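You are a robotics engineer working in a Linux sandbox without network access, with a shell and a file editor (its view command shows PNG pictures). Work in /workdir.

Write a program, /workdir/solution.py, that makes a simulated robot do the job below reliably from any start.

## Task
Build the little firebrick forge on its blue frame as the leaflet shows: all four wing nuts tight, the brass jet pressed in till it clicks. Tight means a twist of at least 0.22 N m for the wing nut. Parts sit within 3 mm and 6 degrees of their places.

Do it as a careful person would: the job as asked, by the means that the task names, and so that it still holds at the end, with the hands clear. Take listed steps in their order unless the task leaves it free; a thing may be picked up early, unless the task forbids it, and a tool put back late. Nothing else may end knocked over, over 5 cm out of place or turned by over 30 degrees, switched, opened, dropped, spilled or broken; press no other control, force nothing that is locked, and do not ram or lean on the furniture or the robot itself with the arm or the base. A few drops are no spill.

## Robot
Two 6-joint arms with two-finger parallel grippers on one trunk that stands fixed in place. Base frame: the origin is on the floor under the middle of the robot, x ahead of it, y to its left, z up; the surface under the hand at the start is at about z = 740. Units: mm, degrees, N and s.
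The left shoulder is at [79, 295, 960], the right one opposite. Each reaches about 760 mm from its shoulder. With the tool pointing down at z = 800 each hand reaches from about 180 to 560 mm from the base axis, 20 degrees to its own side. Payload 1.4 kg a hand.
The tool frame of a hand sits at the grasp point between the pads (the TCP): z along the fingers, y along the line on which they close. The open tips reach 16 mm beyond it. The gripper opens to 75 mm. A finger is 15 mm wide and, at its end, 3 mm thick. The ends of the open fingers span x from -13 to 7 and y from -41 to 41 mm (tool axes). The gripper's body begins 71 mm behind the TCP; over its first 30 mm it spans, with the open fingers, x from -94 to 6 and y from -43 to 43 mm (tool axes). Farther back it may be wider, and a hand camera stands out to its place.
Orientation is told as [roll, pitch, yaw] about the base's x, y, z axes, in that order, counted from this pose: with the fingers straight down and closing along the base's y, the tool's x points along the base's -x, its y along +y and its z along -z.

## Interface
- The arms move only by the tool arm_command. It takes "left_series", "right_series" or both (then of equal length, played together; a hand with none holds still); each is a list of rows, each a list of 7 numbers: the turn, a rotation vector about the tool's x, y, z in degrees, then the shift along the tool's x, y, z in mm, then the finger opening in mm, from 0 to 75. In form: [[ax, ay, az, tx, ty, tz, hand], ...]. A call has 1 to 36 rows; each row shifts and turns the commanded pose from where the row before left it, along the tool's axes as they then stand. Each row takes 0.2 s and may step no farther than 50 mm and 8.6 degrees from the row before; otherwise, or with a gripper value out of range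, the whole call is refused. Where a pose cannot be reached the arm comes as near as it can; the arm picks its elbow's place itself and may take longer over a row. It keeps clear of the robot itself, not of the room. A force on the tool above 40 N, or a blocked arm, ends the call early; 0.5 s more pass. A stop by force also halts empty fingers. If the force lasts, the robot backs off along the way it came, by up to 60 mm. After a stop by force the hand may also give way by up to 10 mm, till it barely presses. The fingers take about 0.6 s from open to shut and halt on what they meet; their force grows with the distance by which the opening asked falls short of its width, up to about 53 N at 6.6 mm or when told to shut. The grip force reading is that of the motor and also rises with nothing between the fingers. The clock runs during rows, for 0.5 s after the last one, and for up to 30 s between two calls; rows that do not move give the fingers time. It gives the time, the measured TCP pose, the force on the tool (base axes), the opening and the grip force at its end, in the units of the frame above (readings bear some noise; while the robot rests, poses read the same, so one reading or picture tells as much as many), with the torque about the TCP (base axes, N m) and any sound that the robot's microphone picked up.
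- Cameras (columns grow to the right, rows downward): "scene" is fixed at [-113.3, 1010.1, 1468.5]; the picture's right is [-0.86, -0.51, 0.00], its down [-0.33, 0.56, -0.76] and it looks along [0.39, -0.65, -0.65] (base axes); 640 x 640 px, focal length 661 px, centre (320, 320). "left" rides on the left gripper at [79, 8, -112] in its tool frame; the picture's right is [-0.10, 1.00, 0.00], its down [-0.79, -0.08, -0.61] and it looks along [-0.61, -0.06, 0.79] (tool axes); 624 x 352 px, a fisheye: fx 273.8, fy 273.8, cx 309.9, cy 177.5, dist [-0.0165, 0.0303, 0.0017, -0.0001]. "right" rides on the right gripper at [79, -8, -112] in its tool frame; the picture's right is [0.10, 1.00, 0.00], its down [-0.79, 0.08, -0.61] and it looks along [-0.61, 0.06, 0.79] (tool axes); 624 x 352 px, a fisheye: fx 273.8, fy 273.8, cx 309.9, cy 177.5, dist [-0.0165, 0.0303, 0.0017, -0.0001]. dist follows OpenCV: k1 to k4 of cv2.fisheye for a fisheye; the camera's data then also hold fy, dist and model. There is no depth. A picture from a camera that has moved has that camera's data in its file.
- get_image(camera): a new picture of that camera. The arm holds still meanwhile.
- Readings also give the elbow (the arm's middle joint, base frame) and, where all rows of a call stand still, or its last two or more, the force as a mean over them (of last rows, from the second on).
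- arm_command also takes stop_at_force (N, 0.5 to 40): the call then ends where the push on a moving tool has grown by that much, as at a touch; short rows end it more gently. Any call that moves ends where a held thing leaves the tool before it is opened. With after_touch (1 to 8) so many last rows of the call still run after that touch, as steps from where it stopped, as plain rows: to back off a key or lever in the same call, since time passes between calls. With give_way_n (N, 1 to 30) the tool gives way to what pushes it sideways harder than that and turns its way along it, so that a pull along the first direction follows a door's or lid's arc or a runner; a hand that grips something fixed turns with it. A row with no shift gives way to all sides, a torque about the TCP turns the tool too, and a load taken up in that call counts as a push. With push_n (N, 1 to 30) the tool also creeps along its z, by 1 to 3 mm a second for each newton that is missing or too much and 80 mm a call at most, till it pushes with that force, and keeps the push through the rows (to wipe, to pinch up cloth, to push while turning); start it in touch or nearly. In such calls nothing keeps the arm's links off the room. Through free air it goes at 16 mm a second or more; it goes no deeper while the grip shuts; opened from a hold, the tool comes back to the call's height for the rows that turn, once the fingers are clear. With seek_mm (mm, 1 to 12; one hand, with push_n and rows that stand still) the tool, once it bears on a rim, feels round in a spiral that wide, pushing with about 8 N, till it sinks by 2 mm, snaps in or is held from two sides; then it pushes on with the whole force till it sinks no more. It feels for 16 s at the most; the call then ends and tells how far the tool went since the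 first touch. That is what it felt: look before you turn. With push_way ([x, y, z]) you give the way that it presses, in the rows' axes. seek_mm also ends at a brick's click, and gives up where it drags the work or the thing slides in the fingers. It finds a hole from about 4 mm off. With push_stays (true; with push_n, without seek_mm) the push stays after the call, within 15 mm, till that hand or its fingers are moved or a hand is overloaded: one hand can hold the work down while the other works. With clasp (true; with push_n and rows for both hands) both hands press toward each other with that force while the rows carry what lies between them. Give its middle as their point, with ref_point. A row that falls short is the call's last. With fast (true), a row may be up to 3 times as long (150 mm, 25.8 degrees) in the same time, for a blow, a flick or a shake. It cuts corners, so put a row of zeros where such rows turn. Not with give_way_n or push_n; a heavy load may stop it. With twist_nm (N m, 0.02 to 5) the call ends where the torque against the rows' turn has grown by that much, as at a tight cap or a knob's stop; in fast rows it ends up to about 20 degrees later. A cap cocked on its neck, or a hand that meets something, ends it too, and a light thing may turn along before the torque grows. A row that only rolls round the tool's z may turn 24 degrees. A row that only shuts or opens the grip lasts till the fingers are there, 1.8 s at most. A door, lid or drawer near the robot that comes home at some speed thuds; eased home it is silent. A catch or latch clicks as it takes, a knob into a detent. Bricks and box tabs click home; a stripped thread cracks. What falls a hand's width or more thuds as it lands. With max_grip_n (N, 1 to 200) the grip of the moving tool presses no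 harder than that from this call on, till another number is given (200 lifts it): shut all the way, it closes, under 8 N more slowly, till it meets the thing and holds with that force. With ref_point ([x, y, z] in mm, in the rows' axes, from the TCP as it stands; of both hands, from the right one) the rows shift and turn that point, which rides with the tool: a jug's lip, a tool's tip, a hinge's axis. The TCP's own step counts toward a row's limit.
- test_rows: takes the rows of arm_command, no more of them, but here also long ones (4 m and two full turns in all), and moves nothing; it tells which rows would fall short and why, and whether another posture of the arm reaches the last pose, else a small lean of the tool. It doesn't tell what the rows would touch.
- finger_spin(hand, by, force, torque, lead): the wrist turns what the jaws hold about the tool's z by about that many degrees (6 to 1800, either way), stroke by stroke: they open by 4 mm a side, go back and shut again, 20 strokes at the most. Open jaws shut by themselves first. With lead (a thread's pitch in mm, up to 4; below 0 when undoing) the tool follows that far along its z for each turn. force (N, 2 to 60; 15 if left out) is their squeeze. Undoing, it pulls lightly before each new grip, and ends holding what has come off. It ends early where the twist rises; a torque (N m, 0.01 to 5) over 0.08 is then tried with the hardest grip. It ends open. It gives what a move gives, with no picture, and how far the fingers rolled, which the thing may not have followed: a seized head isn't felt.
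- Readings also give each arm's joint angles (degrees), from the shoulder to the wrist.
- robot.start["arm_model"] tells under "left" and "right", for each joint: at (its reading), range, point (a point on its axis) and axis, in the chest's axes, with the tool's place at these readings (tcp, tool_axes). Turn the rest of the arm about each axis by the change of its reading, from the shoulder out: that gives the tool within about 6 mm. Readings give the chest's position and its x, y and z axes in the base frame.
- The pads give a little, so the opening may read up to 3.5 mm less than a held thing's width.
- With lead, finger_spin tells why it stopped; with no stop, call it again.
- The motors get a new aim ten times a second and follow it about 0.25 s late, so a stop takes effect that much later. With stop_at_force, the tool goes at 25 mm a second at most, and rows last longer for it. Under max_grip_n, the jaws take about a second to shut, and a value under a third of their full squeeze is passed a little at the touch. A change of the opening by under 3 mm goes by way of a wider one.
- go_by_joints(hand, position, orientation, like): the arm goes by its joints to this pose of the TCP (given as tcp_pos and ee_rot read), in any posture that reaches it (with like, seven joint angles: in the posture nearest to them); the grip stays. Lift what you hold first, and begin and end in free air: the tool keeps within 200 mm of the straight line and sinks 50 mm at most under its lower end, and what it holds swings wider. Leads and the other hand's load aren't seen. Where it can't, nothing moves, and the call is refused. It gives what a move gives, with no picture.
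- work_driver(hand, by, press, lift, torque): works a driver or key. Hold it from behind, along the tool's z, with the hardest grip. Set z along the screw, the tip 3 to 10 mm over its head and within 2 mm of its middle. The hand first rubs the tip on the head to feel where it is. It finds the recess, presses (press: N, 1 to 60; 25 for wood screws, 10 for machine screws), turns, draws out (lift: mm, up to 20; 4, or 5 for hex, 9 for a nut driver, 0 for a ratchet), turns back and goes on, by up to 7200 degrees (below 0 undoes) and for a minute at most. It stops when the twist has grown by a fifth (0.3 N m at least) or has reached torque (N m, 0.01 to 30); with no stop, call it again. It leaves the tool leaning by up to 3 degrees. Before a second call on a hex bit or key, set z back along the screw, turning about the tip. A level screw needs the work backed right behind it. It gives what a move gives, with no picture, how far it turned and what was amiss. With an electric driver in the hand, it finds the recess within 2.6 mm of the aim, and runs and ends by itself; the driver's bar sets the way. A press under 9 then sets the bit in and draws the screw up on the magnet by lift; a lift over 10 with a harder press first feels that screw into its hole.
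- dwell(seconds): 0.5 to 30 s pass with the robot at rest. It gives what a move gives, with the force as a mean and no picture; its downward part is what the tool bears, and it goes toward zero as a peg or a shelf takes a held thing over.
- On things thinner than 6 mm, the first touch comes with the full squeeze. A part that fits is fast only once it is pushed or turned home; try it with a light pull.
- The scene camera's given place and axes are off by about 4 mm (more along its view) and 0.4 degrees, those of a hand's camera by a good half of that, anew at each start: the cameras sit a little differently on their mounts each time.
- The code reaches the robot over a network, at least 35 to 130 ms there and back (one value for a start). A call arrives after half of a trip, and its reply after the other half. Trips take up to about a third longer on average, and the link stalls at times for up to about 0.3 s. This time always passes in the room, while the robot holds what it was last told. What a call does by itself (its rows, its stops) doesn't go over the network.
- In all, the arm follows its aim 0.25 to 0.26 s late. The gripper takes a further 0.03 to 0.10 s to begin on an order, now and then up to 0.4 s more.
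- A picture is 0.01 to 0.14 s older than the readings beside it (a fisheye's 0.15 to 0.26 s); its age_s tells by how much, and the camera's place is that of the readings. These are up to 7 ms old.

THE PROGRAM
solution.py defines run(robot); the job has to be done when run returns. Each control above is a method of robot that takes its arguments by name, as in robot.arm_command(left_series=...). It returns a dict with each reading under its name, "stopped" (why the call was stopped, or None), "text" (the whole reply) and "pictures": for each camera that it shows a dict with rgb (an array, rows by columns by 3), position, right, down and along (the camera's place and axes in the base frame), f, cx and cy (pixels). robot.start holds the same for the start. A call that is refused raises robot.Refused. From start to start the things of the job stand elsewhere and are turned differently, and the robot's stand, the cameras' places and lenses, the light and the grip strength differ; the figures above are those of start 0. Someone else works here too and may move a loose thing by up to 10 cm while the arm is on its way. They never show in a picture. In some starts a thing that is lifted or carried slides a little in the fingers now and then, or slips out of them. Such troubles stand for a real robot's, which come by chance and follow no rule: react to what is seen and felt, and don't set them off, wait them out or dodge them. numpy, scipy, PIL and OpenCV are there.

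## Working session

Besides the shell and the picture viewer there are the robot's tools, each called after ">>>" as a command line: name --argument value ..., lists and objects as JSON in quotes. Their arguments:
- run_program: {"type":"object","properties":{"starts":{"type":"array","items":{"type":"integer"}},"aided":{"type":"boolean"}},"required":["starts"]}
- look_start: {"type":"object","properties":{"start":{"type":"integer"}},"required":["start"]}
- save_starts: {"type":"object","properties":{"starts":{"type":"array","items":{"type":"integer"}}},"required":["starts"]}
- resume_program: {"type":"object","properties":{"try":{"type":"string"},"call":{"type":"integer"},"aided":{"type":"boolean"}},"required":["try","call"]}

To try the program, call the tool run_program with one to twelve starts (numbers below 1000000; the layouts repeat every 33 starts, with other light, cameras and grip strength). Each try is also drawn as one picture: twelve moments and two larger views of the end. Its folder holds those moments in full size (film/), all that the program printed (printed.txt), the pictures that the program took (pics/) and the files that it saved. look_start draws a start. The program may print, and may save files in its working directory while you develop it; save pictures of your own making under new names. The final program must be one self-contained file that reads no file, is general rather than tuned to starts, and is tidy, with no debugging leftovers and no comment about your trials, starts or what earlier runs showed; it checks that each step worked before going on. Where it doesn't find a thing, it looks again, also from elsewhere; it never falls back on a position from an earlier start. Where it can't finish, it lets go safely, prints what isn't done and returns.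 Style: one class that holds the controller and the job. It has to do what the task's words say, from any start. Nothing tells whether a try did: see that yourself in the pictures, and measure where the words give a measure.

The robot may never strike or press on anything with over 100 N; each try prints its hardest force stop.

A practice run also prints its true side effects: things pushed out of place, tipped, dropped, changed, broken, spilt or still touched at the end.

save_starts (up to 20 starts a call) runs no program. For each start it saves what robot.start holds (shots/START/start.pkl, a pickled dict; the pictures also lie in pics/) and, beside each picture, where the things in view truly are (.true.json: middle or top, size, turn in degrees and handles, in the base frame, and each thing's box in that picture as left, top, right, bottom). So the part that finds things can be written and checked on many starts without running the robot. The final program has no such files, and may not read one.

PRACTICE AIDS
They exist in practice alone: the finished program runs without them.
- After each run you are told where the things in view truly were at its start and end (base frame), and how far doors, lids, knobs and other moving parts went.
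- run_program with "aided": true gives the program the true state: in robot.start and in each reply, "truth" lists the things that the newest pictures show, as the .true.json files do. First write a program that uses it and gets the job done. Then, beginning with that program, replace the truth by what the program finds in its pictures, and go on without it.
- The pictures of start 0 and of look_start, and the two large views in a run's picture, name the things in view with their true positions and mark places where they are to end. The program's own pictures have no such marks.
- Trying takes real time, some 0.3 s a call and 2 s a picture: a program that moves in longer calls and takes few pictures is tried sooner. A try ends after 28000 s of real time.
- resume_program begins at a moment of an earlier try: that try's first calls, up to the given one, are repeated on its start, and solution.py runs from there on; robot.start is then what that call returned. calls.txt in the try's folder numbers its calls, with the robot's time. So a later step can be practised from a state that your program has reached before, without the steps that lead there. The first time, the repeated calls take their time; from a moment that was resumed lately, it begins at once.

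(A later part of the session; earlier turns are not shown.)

```bash
cd /workdir && wc -l src/* && cat src/j_job.py
```

```text
   219 src/a_geom.py
   166 src/b_shapes.py
   208 src/c_parts.py
   205 src/d_pictures.py
   275 src/e_filter.py
   269 src/f_find.py
   301 src/g_move.py
   134 src/h_plan.py
   305 src/i_handle.py
   473 src/j_job.py
  2555 total

    # ------------------------------------------------------------ the job

    def cramped(self, site):
        """The parts that would be hard to get at once the forge stands at this site."""
        return [thing for thing in self.loose()
                if norm(self.where(thing)[:2, 3] - site[:2, 3]) < 270
                and not self.graspable(thing, but=self.things, more=[(FORGE, site)])]

    def prepare_site(self):
        """Clears a site that both hands reach, and takes the frame there."""
        self.empty_hands()
        sweep, in_the_way = self.choose_site()
        self.trace('SITE', sweep[-1][:2, 3], heading(sweep[-1]), [t.kind for t in in_the_way])
        off, spin = self.misfit(self.frame, sweep[-1])
        if norm(off) > 15 or abs(spin[2]) > 12:
            waiting = sorted({*in_the_way, *self.cramped(sweep[-1])},
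                             key=lambda thing: (-SHAPES[thing.kind].high[2], thing.slots[0]))
            room = [(FORGE, pose) for pose in sweep[::3]]
            for alone in (True, False):
                waiting = [thing for thing in waiting if not self.park(thing, room, alone=alone)]
            if not set(waiting) & set(in_the_way):
                self.move_frame(sweep[-1])
        for thing in self.cramped(self.where(self.frame)):
            self.park(thing)
        self.places = places(1 if self.where(self.frame)[0, 1] > 0 else -1)

    def move_frame(self, site):
        """Carries the frame to the site by two opposite studs."""
        tools, rise = self.stud_holds(site), shift(z=HOLDS['stud'].rise)
        self.checkpoint('frame')
        for arm, go in zip(self.arms, (self.reach, lambda arm, goal: self.travel({arm: goal}))):
            arm.grip = arm.opening = 36
            go(arm, rise @ self.where(self.frame) @ tools[arm])
            if not self.observe(arm, self.frame, NUDGE):
                self.frame.misses += 2
                raise Setback('the frame is not where it was')
        self.carry(tools, self.where(self.frame), 0)
        for arm in self.arms:
            self.settle(arm, self.where(self.frame) @ tools[arm], 1.5, height=3, twist=3)
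            arm.grip = 0
        self.play({arm: [arm.q + arm.lag] for arm in self.arms})
        self.trace('  grip', [arm.opening for arm in self.arms])
        start = self.where(self.frame)
        for goal, up, share in ((start, 14, .5), (site, 14, .5), (site, -2, .4), (site, 0, 0)):
            if min(arm.opening for arm in self.arms) < 4:
                break
            self.carry(tools, shift(z=up) @ goal, share)
        holder = max(self.arms, key=lambda arm: arm.opening)
        end = holder.tool @ inverse(tools[holder])
        self.put(self.frame, shift(*end[:2, 3], TABLE_Z) @ turn('z', heading(end)), 3 * SHOVE)
        for arm in self.arms:
            arm.grip, arm.burden = 36, 0.
        self.play({arm: [arm.q] * 3 for arm in self.arms})
        self.play({arm: self.straight_rows(arm, rise @ arm.tool) for arm in self.arms})
        if not all([self.observe(arm, self.frame, NUDGE) for arm in self.arms]):
            self.frame.misses += 2
        self.trace('  frame off', *self.misfit(self.frame, site))
        if self.frame.misses > 1 or norm(self.misfit(self.frame, site)[0]) > 20:
            raise Setback('the frame did not get to its place')

    def carry(self, tools, pose, share):
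        """Moves both hands to their holds on the frame at this pose, bearing a share of it."""
        count = max(len(line(arm.tool, pose @ tools[arm], 12.)) for arm in self.arms) + 3
        for arm in self.arms:
            arm.burden = share * SHAPES['frame'].weight
        self.play({arm: self.straight_rows(arm, pose @ tools[arm], 30., count) for arm in self.arms})
        self.trace('  carry', *[(arm.tool - pose @ tools[arm])[:3, 3] for arm in self.arms], [arm.opening for arm in self.arms])

    def support(self, kind):
        """The thing that a part of this kind is built onto."""
        return self.of_kind(RESTS_ON.get(kind, 'frame'))[0]

    def target(self, place, offset=(0, 0, 0)):
        """Where the part of a place is to be set down, shifted in the frame's axes."""
        beside = [self.stray(brick)[1] for brick in self.layer(place)[-1:] if place.gap]
        pose = self.where(self.frame) @ shift(*offset) @ shift(y=place.gap + sum(beside)) @ place.pose
        if place.kind in RESTS_ON:
            below = self.support(place.kind)
            pose[:3, 3] = apply(self.where(below), SHAPES[below.kind].high * EZ) - place.depth * EZ
        return pose

    def stray(self, part):
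        """How far a built part is off its place, in the frame's axes."""
        return (inverse(self.where(self.frame)) @ self.where(part) - self.built[part].pose)[:3, 3]

    def layer(self, place):
        return [part for part in self.built if self.built[part].pose[2, 3] == place.pose[2, 3]]

    def jog(self, kind):
        """Allows for the loose parts under a burner part having been jogged."""
        while kind in RESTS_ON:
            below, kind = self.support(kind), RESTS_ON[kind]
            below.doubt = NUDGE.copy() if kind == 'bored' else WOBBLE.copy()

    def peck(self, arm, place, aim, heights, force):
        """Lowers the held part at an aim in the frame's axes, and tells how far off it ends."""
        self.jog(place.kind)
        self.sink(arm, self.where(self.frame) @ aim, heights, force)
        off, spin = self.misfit(arm.held, self.target(place))
        self.trace('  peck', heights[-1], (inverse(place.pose) @ aim)[:2, 3], '->', off, spin, self.strain(arm), 'ray', unit((self.where(arm.held) - self.views[-1].camera)[:3, 3]) @ self.target(place)[:3, :3])
        return off, spin

    def seat(self, arm, place):
        """Lowers the held part onto its place, aiming anew for as long as it lands beside it."""
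        middle = inverse(self.where(self.frame)) @ self.target(place)
        trim, yaw, half, wild = np.zeros(2), 0., SHAPES[place.kind].high[0], 0
        for attempt in range(36):
            probe = bool(place.depth) * .3 * attempt ** .5 * turn('z', 137.5 * attempt)[:2, 0]
            aim = middle @ shift(*(trim + probe)) @ turn('z', yaw)
            off, spin = self.peck(arm, place, aim, [place.depth + 6, place.depth - 3], 1.5)
            trim = np.clip(trim - .6 * (off[:2] - probe), -6, 6)
            yaw = np.clip(yaw - .6 * spin[2], -2, 2)
            if 1.5 < off[2] < place.depth - 2 and norm(off[:2]) < 4.5:
                if place.kind == 'short':
                    aim = middle @ shift(*.3 * trim) @ turn('z', yaw)
                off, spin = self.peck(arm, place, aim, [-2], 3)
            ends = np.abs(off) + half * DEG * np.abs(spin[[0, 2, 1]]) * (0, .6, 1)
            if ends[2] < min(.6 * place.depth or 4.5, 4.5) and all(
                    ends[:2] < place.slack + attempt / 12):
                return
            wild += norm(off[:2]) > 12 or norm(spin[:2]) > 8
< truncated lines 175-245 >
...bs(apply(hold.poses, FINGERTIP[None])[:, 0, 0]) < (14 if wall else 34)
        plans = []
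        for arm in self.arms:
            merit, tools = self.options(arm, hold, end, way, 0, row, wanted)
            merit += 2 * hold.merits - norm((arm.tool - end[0])[:3, 3]) / 100
            plans.append((merit.max(), arm, tools[merit.argmax()]))
        merit, arm, tool = max(plans, key=lambda plan: plan[0])
        self.trace('PUSH', brick.kind, axis, sign * length, arm.hand, merit, 'tilt %.0f' % (180 - lean(tool)), self.posture(arm, tool)[0])
        if merit == -np.inf:
            return False
        start, arm.grip, arm.opening = shift(*-(length + 7) * inward) @ tool, 0, 0
        self.reach(arm, way[-1] @ tool)
        self.observe(arm)
        self.glide(arm, start)
        self.settle(arm, start, 2, height=1.5, twist=1)
        self.shove(arm, row, half, axis, sign, shift(*5 * inward) @ start)
        self.glide(arm, shift(*-7 * inward) @ arm.tool, 6.)
        self.lift(arm, hold.rise)
        self.observe(arm, brick, NUDGE)
        self.trace('  row', *[self.stray(brick)[:2] for brick in row])
        return True

    def shove(self, arm, row, half, axis, sign, goal):
        """Edges the finger on, in steps that shrink as the row's first brick nears its place."""
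        axes = self.where(self.frame)[:3, :3]
        inward, height, force = sign * axes[:, axis], goal[2, 3], 0.
        here, there = self.posture(arm, np.array([goal, shift(*10 * inward) @ goal]))[0]
        lead = .9 * np.clip(there - here, -FRICTION, FRICTION)
        for _ in range(18):
            order = (self.order(arm, self.posture(arm, goal)[0]) + lead
                     + self.thrust(arm, goal[:3, 3], force * inward))
            self.play({arm: np.linspace(arm.q + arm.lag, order, 4)[1:]})
            front = sign * apply(inverse(self.where(self.frame)), arm.tool[:3, 3])[axis] + 4.3
            moving = 0
            for brick in row:
                driven = front + half - sign * brick.pose[axis, 3]
                brick.pose = shift(*sign * max(driven, 0) * np.eye(3)[axis]) @ brick.pose
                brick.doubt += NUDGE * (driven > -4)
                moving += driven > -2 and sign * self.stray(brick)[axis] < -3
                front = sign * brick.pose[axis, 3] + half - .5
            self.observe(arm)
            miss = -self.stray(row[0])
            self.trace('  pushed', (arm.tool - goal)[:3, 3] @ axes, '%.1f' % (arm.tool[2, 3] - height), *[self.stray(brick)[:2] for brick in row], wrap(heading(row[0].pose), 180))
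            if sign * miss[axis] < .6 or norm((goal - arm.tool)[:3, 3]) > 20:
                return
            step = np.r_[np.clip(.4 * miss[:2], -.8, .8), .5 * (height - arm.tool[2, 3])]
            step[axis] = sign * np.clip(.6 * sign * miss[axis] - 1.5 * (not force), .8 * bool(force), 4.5)
            goal, force = shift(*axes @ step) @ goal, max(moving, force, 1)

    def tidy(self, last):
        """Pushes the bricks of a layer home, and takes the last one up again if it is still off."""
        place = self.built[last]
        axes = {'flat': (1,) if place.depth else (0, 1), 'bored': (0, 1), 'long': (1,), 'short': ()}
        for limit in np.arange(1.4, 2.3, .15) + .4 * (last.kind == 'long'):
            faults = sorted(((abs(self.stray(brick)[axis]), brick, axis) for axis in axes[last.kind]
                             for brick in self.layer(place)), key=lambda fault: -fault[0])
            if not any(self.push(brick, axis) for size, brick, axis in faults if size > limit):
                break
        off = self.stray(last)[:2] * (1.4 if last.kind == 'long' else 1, 1)
        if norm(off) > min(2.3 + self.whim / 5, 2.8) and self.graspable(last):
            self.built.pop(last)
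            raise Setback(f'the {last.kind} brick has to be set again')

    def wing_stroke(self, nut):
        """The hand that turns a nut best, and its poses through a stroke, in the frame's axes."""
        hold, plans = HOLDS['wings'], []
        tools = (shift(*self.built[nut].pose[:2, 3], BAR_TOP) @ hold.headings)[:, None] @ hold.poses
        poses = self.where(self.frame) @ tools.reshape(-1, 4, 4)
        for arm in self.arms:
            low, high = (self.merits(arm, poses, way, hold.width, self.obstacles(arm, [nut], False),
                                     leeway=3).reshape(len(tools), -1)
                         for way in (course(4 * EZ), hold.way))
            for count in (25, 23, 21, 19, 17):
                spans = (np.arange(len(tools))[:, None] - np.arange(count)) % len(tools)
                merit = low[spans].min(1) + .1 * high[spans[:, count // 2]] + 3 * hold.merits + count
                first, tilt = np.unravel_index(merit.argmax(), merit.shape)
                plans.append((merit.max(), arm, tools[spans[first], tilt]))
        merit, arm, stroke = max(plans, key=lambda plan: plan[0])
        self.trace('TURN', arm.hand, merit, len(stroke), 'tilt %.0f' % (180 - lean(stroke[0])), *self.posture(arm, self.where(self.frame) @ stroke[[0, -1]])[0])
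        if merit == -np.inf:
            raise Setback('no room to turn the nut')
        return arm, stroke

    def swing(self, arm, stroke, last, force=0., **options):
        """Turns the hand on to a pose of a stroke, pressing down on the way. Tells where it got."""
        poses = self.where(self.frame) @ stroke
        first = (poses[:, :3, 1] @ arm.tool[:3, 1]).argmax()
        steps = np.r_[first, np.linspace(first, last, abs(last - first) + 1).round()].astype(int)
        path, tip = self.posture(arm, poses[steps])[0], apply(poses[0], FINGERTIP)
        orders = [self.order(arm, q) + joint_torques(arm.base, q, tip, -push * EZ) / STIFFNESS
                  for q, push in zip(path, np.minimum(np.abs(last - steps), force))]
        orders += .8 * np.clip(3 * np.gradient(path, axis=0), -FRICTION, FRICTION)
        if self.play({arm: eased(orders, 50, swing=24 if 'fast' in options else 8.2)}, **options):
            return last
        return min((poses[:, :3, 1] @ arm.tool[:3, 1]).argmax(), last - 1)

    def twist(self, arm):
        """The tightening torque about the upright, told by how far the last joint gives."""
        return self.strain(arm)[5] * STIFFNESS[5] / arm.tool[2, 2]

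    def turn_nut(self, arm, nut, stroke, most=999):
        """Turns a nut stroke by stroke till it is tight, or by at most so many steps of a stroke.

        The closing fingers turn a free nut their way; any other is gripped as its wings stand.
        """
        end, free, held = len(stroke) - 1, False, True
        for _ in range(26):
            high, twist = nut.pose[2, 3] > BAR_TOP + 5.5, 0.
            suits = np.abs(stroke[:, :3, 1] @ nut.pose[:3, 1])
            first = at = 0 if free else (suits >= min(suits.max(), .96 if held else .997)).argmax()
            self.swing(arm, stroke, first, fast=True)
            self.check_command(arm)
            self.grip(arm, 0, max_grip_n=20)
            if abs(arm.opening - 14) < 3:
                at = self.swing(arm, stroke, min(first + most, end), 3 * high,
                                twist_nm=.2 if most > 99 else 2, max_grip_n=20 if free else 200)
                twist = self.twist(arm)
                self.trace('  stroke', first, at, arm.opening, self.strain(arm), twist, apply(inverse(self.where(self.frame) @ stroke[at]) @ arm.tool, FINGERTIP) - FINGERTIP)
            while at < min(first + most, end) and abs(arm.opening - 14) < 3:
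                at = self.swing(arm, stroke, at + 1, max_grip_n=200)
                twist = self.twist(arm)
                self.trace('  tighten', at, arm.opening, self.strain(arm), twist, self.reply[arm.hand + '_torque'][2])
                if not TIGHT / 2 < twist < TIGHT:
                    break
            held = abs(arm.opening - 14) < 3
            free, most = held and at == end and twist < TIGHT / 2, most - held * (at - first)
            if not free:
                self.relax(arm)
            self.grip(arm, HOLDS['wings'].width, max_grip_n=200)
            if high or not free or most <= 0:
                self.sight_nut(arm, nut)
            if held and twist >= TIGHT or most <= 0:
                return
        raise Setback('the nut does not get tight')

    def screw_down(self, nut, final):
        """Runs a wing nut down its stud. Unless that is final, it is then eased off its seat."""
        hold, (arm, stroke) = HOLDS['wings'], self.wing_stroke(nut)
        middle = len(stroke) // 2
        self.checkpoint('screw')
        arm.grip = arm.opening = hold.width
        self.reach(arm, shift(z=hold.rise) @ self.where(self.frame) @ stroke[middle])
        self.observe(arm)
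        self.glide(arm, self.where(self.frame) @ stroke[middle])
        self.sight_nut(arm, nut)
        self.turn_nut(arm, nut, stroke)
        seated = nut.pose[2, 3] < BAR_TOP + 3
        if not (final and seated):
            self.turn_nut(arm, nut, stroke[::-1], 10 if seated else 30)
        self.swing(arm, stroke, middle)
        self.lift(arm, hold.rise)
        if not seated:
            raise Setback('the nut jams on its way down')
        self.built[nut].tight = final

    def sight_nut(self, arm, nut):
        """Sees how far down its stud a nut has got, and how its wings stand."""
        self.things.remove(nut)
        self.observe(arm)
        self.things.append(nut)
        poses = (shift(*self.built[nut].pose[:2, 3], BAR_TOP + np.array([[0], [3], [6]]))
                 @ turn('z', np.arange(0, 180, 22.5))).reshape(-1, 4, 4)
        self.put(nut, poses[0], PICTURE_NOISE, self.frame)
        fit = self.best_fit(self.views[-1], nut, poses, spread(.4, 1, .5, 10), .55, self.remember())
        self.trace('  nut', nut.pose[:3, 3], fit and fit.met)

    def build(self, place):
        if place not in self.built.values():
            self.fit(place)
        part = next(part for part in self.built if self.built[part] is place)
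        if place.kind in BRICKS and place not in self.places[:2]:
            self.tidy(part)
        if place.kind == 'nut':
            # A bar that is clamped at one end only tips up, so its nuts are tightened together.
            pair = [nut for nut in self.layer(place) if nut.pose[1, 3] * part.pose[1, 3] > 0]
            for nut in pair[::-1]:
                if not self.built[nut].tight:
                    self.screw_down(nut, len(pair) == 2)
        place.done = True
        self.trace('DONE', place.kind, self.stray(part))

    def lose(self, thing):
        """Gives up what is known of a thing's place, so that it will be searched for."""
        self.last_seen = apply(self.where(thing), SHAPES[thing.kind].centre)
        self.things.remove(thing)

    def find_lost(self):
        """Looks after the things that were missed in the pictures, and searches for those gone."""
        for thing in list(self.things):
            if thing.misses > 1 and thing not in self.built and thing.kind != 'leaflet':
                form, seen = SHAPES[thing.kind], False
                self.trace('LOST', thing.kind, thing.misses, self.where(thing)[:3, 3])
                if thing.misses < 9:
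                    thing.doubt += SHOVE
                    self.look_at(apply(self.where(thing), form.centre) + form.high[2] / 2 * EZ,
                                 form.radius / 2)
                    seen = thing.fit and thing.fit.good and thing.fit.met > .58
                if seen or thing is self.frame and self.built:
                    thing.misses = 0
                else:
                    self.lose(thing)
        for kind in SHAPES:
            if kind != 'rest':
                self.search(kind, self.last_seen)
        self.frame = self.of_kind('frame')[0]

    def back_off(self):
        """Takes both hands into free air after a setback."""
        for arm in self.arms:
            arm.burden, arm.aim = 0., forward(arm.base, arm.q)
            self.anchor(arm)
            if not arm.held:
                self.grip(arm, arm.opening + 10 * (arm.grip < arm.opening - 3), max_grip_n=200)
            load = arm.held and (SHAPES[arm.held.kind], arm.held.pose)
            if self.clearance(arm, arm.tool[None], arm.opening, self.obstacles(arm), load)[0] < 12:
                self.lift(arm, 35)
            try:
                self.check_grip(arm)
            except Setback:
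                pass
            self.observe(arm, arm.held, SLIP)

    def next_step(self):
        """The name of the first step that is still to do, and the step; or None."""
        if not self.surveyed:
            return 'finding the parts', self.survey
        if not self.places:
            return 'setting the frame up', self.prepare_site
        for number, place in enumerate(self.places, 1):
            if not place.done:
                return f'part {number}, {place.kind}', lambda: self.build(place)
        if not self.reviewed:
            return 'the last check', self.review
        return None

    def review(self):
        """Looks the forge over, and pushes the loose brick under the burner home if need be."""
        bored = self.support('nozzle')
        for side in (1, -1):
            self.jog('jet')
            self.look_at(apply(self.where(bored), np.array([50. * side, 0, 34])), 20)
        for limit in (1.4, 1.8, 2.2):
            if abs(self.stray(bored)[0]) > limit:
                self.push(bored, 0)
        self.reviewed = True

    def work(self):
        """Does one step after another, each up to eight times."""
        setbacks = {}
        while self.next_step():
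            name, step = self.next_step()
            self.checkpoint(name)
            self.whim = setbacks.get(name, 0)
            try:
                if self.whim and self.whim % 2 == 0:
                    self.empty_hands()
                if self.surveyed:
                    self.find_lost()
                step()
            except (Setback, self.robot.Refused) as trouble:
                print(f'{name}: {trouble}')
                self.trace('SETBACK', name, trouble)
                setbacks[name] = self.whim + 1
                self.back_off()
                if setbacks[name] == 8:
                    return

    def finish(self):
        """Puts down what is held, takes the hands clear and tells what is not done."""
        for arm in self.arms:
            try:
                self.empty_hands()
                self.travel({arm: self.home(arm)})
            except (Setback, self.robot.Refused) as trouble:
                print(f'clearing the {arm.hand} hand: {trouble}')
        for part in self.built:
            self.trace('END', part.kind, self.stray(part), lean(self.where(part)), part.misses)
            if norm(self.stray(part)[:2]) > 3:
                print(f'Not done: a {part.kind} sits {norm(self.stray(part)[:2]):.1f} mm off its place.')
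        print(f'Not done: {self.next_step()[0]}, and all after it.' if self.next_step()
              else 'All parts are in.')
```

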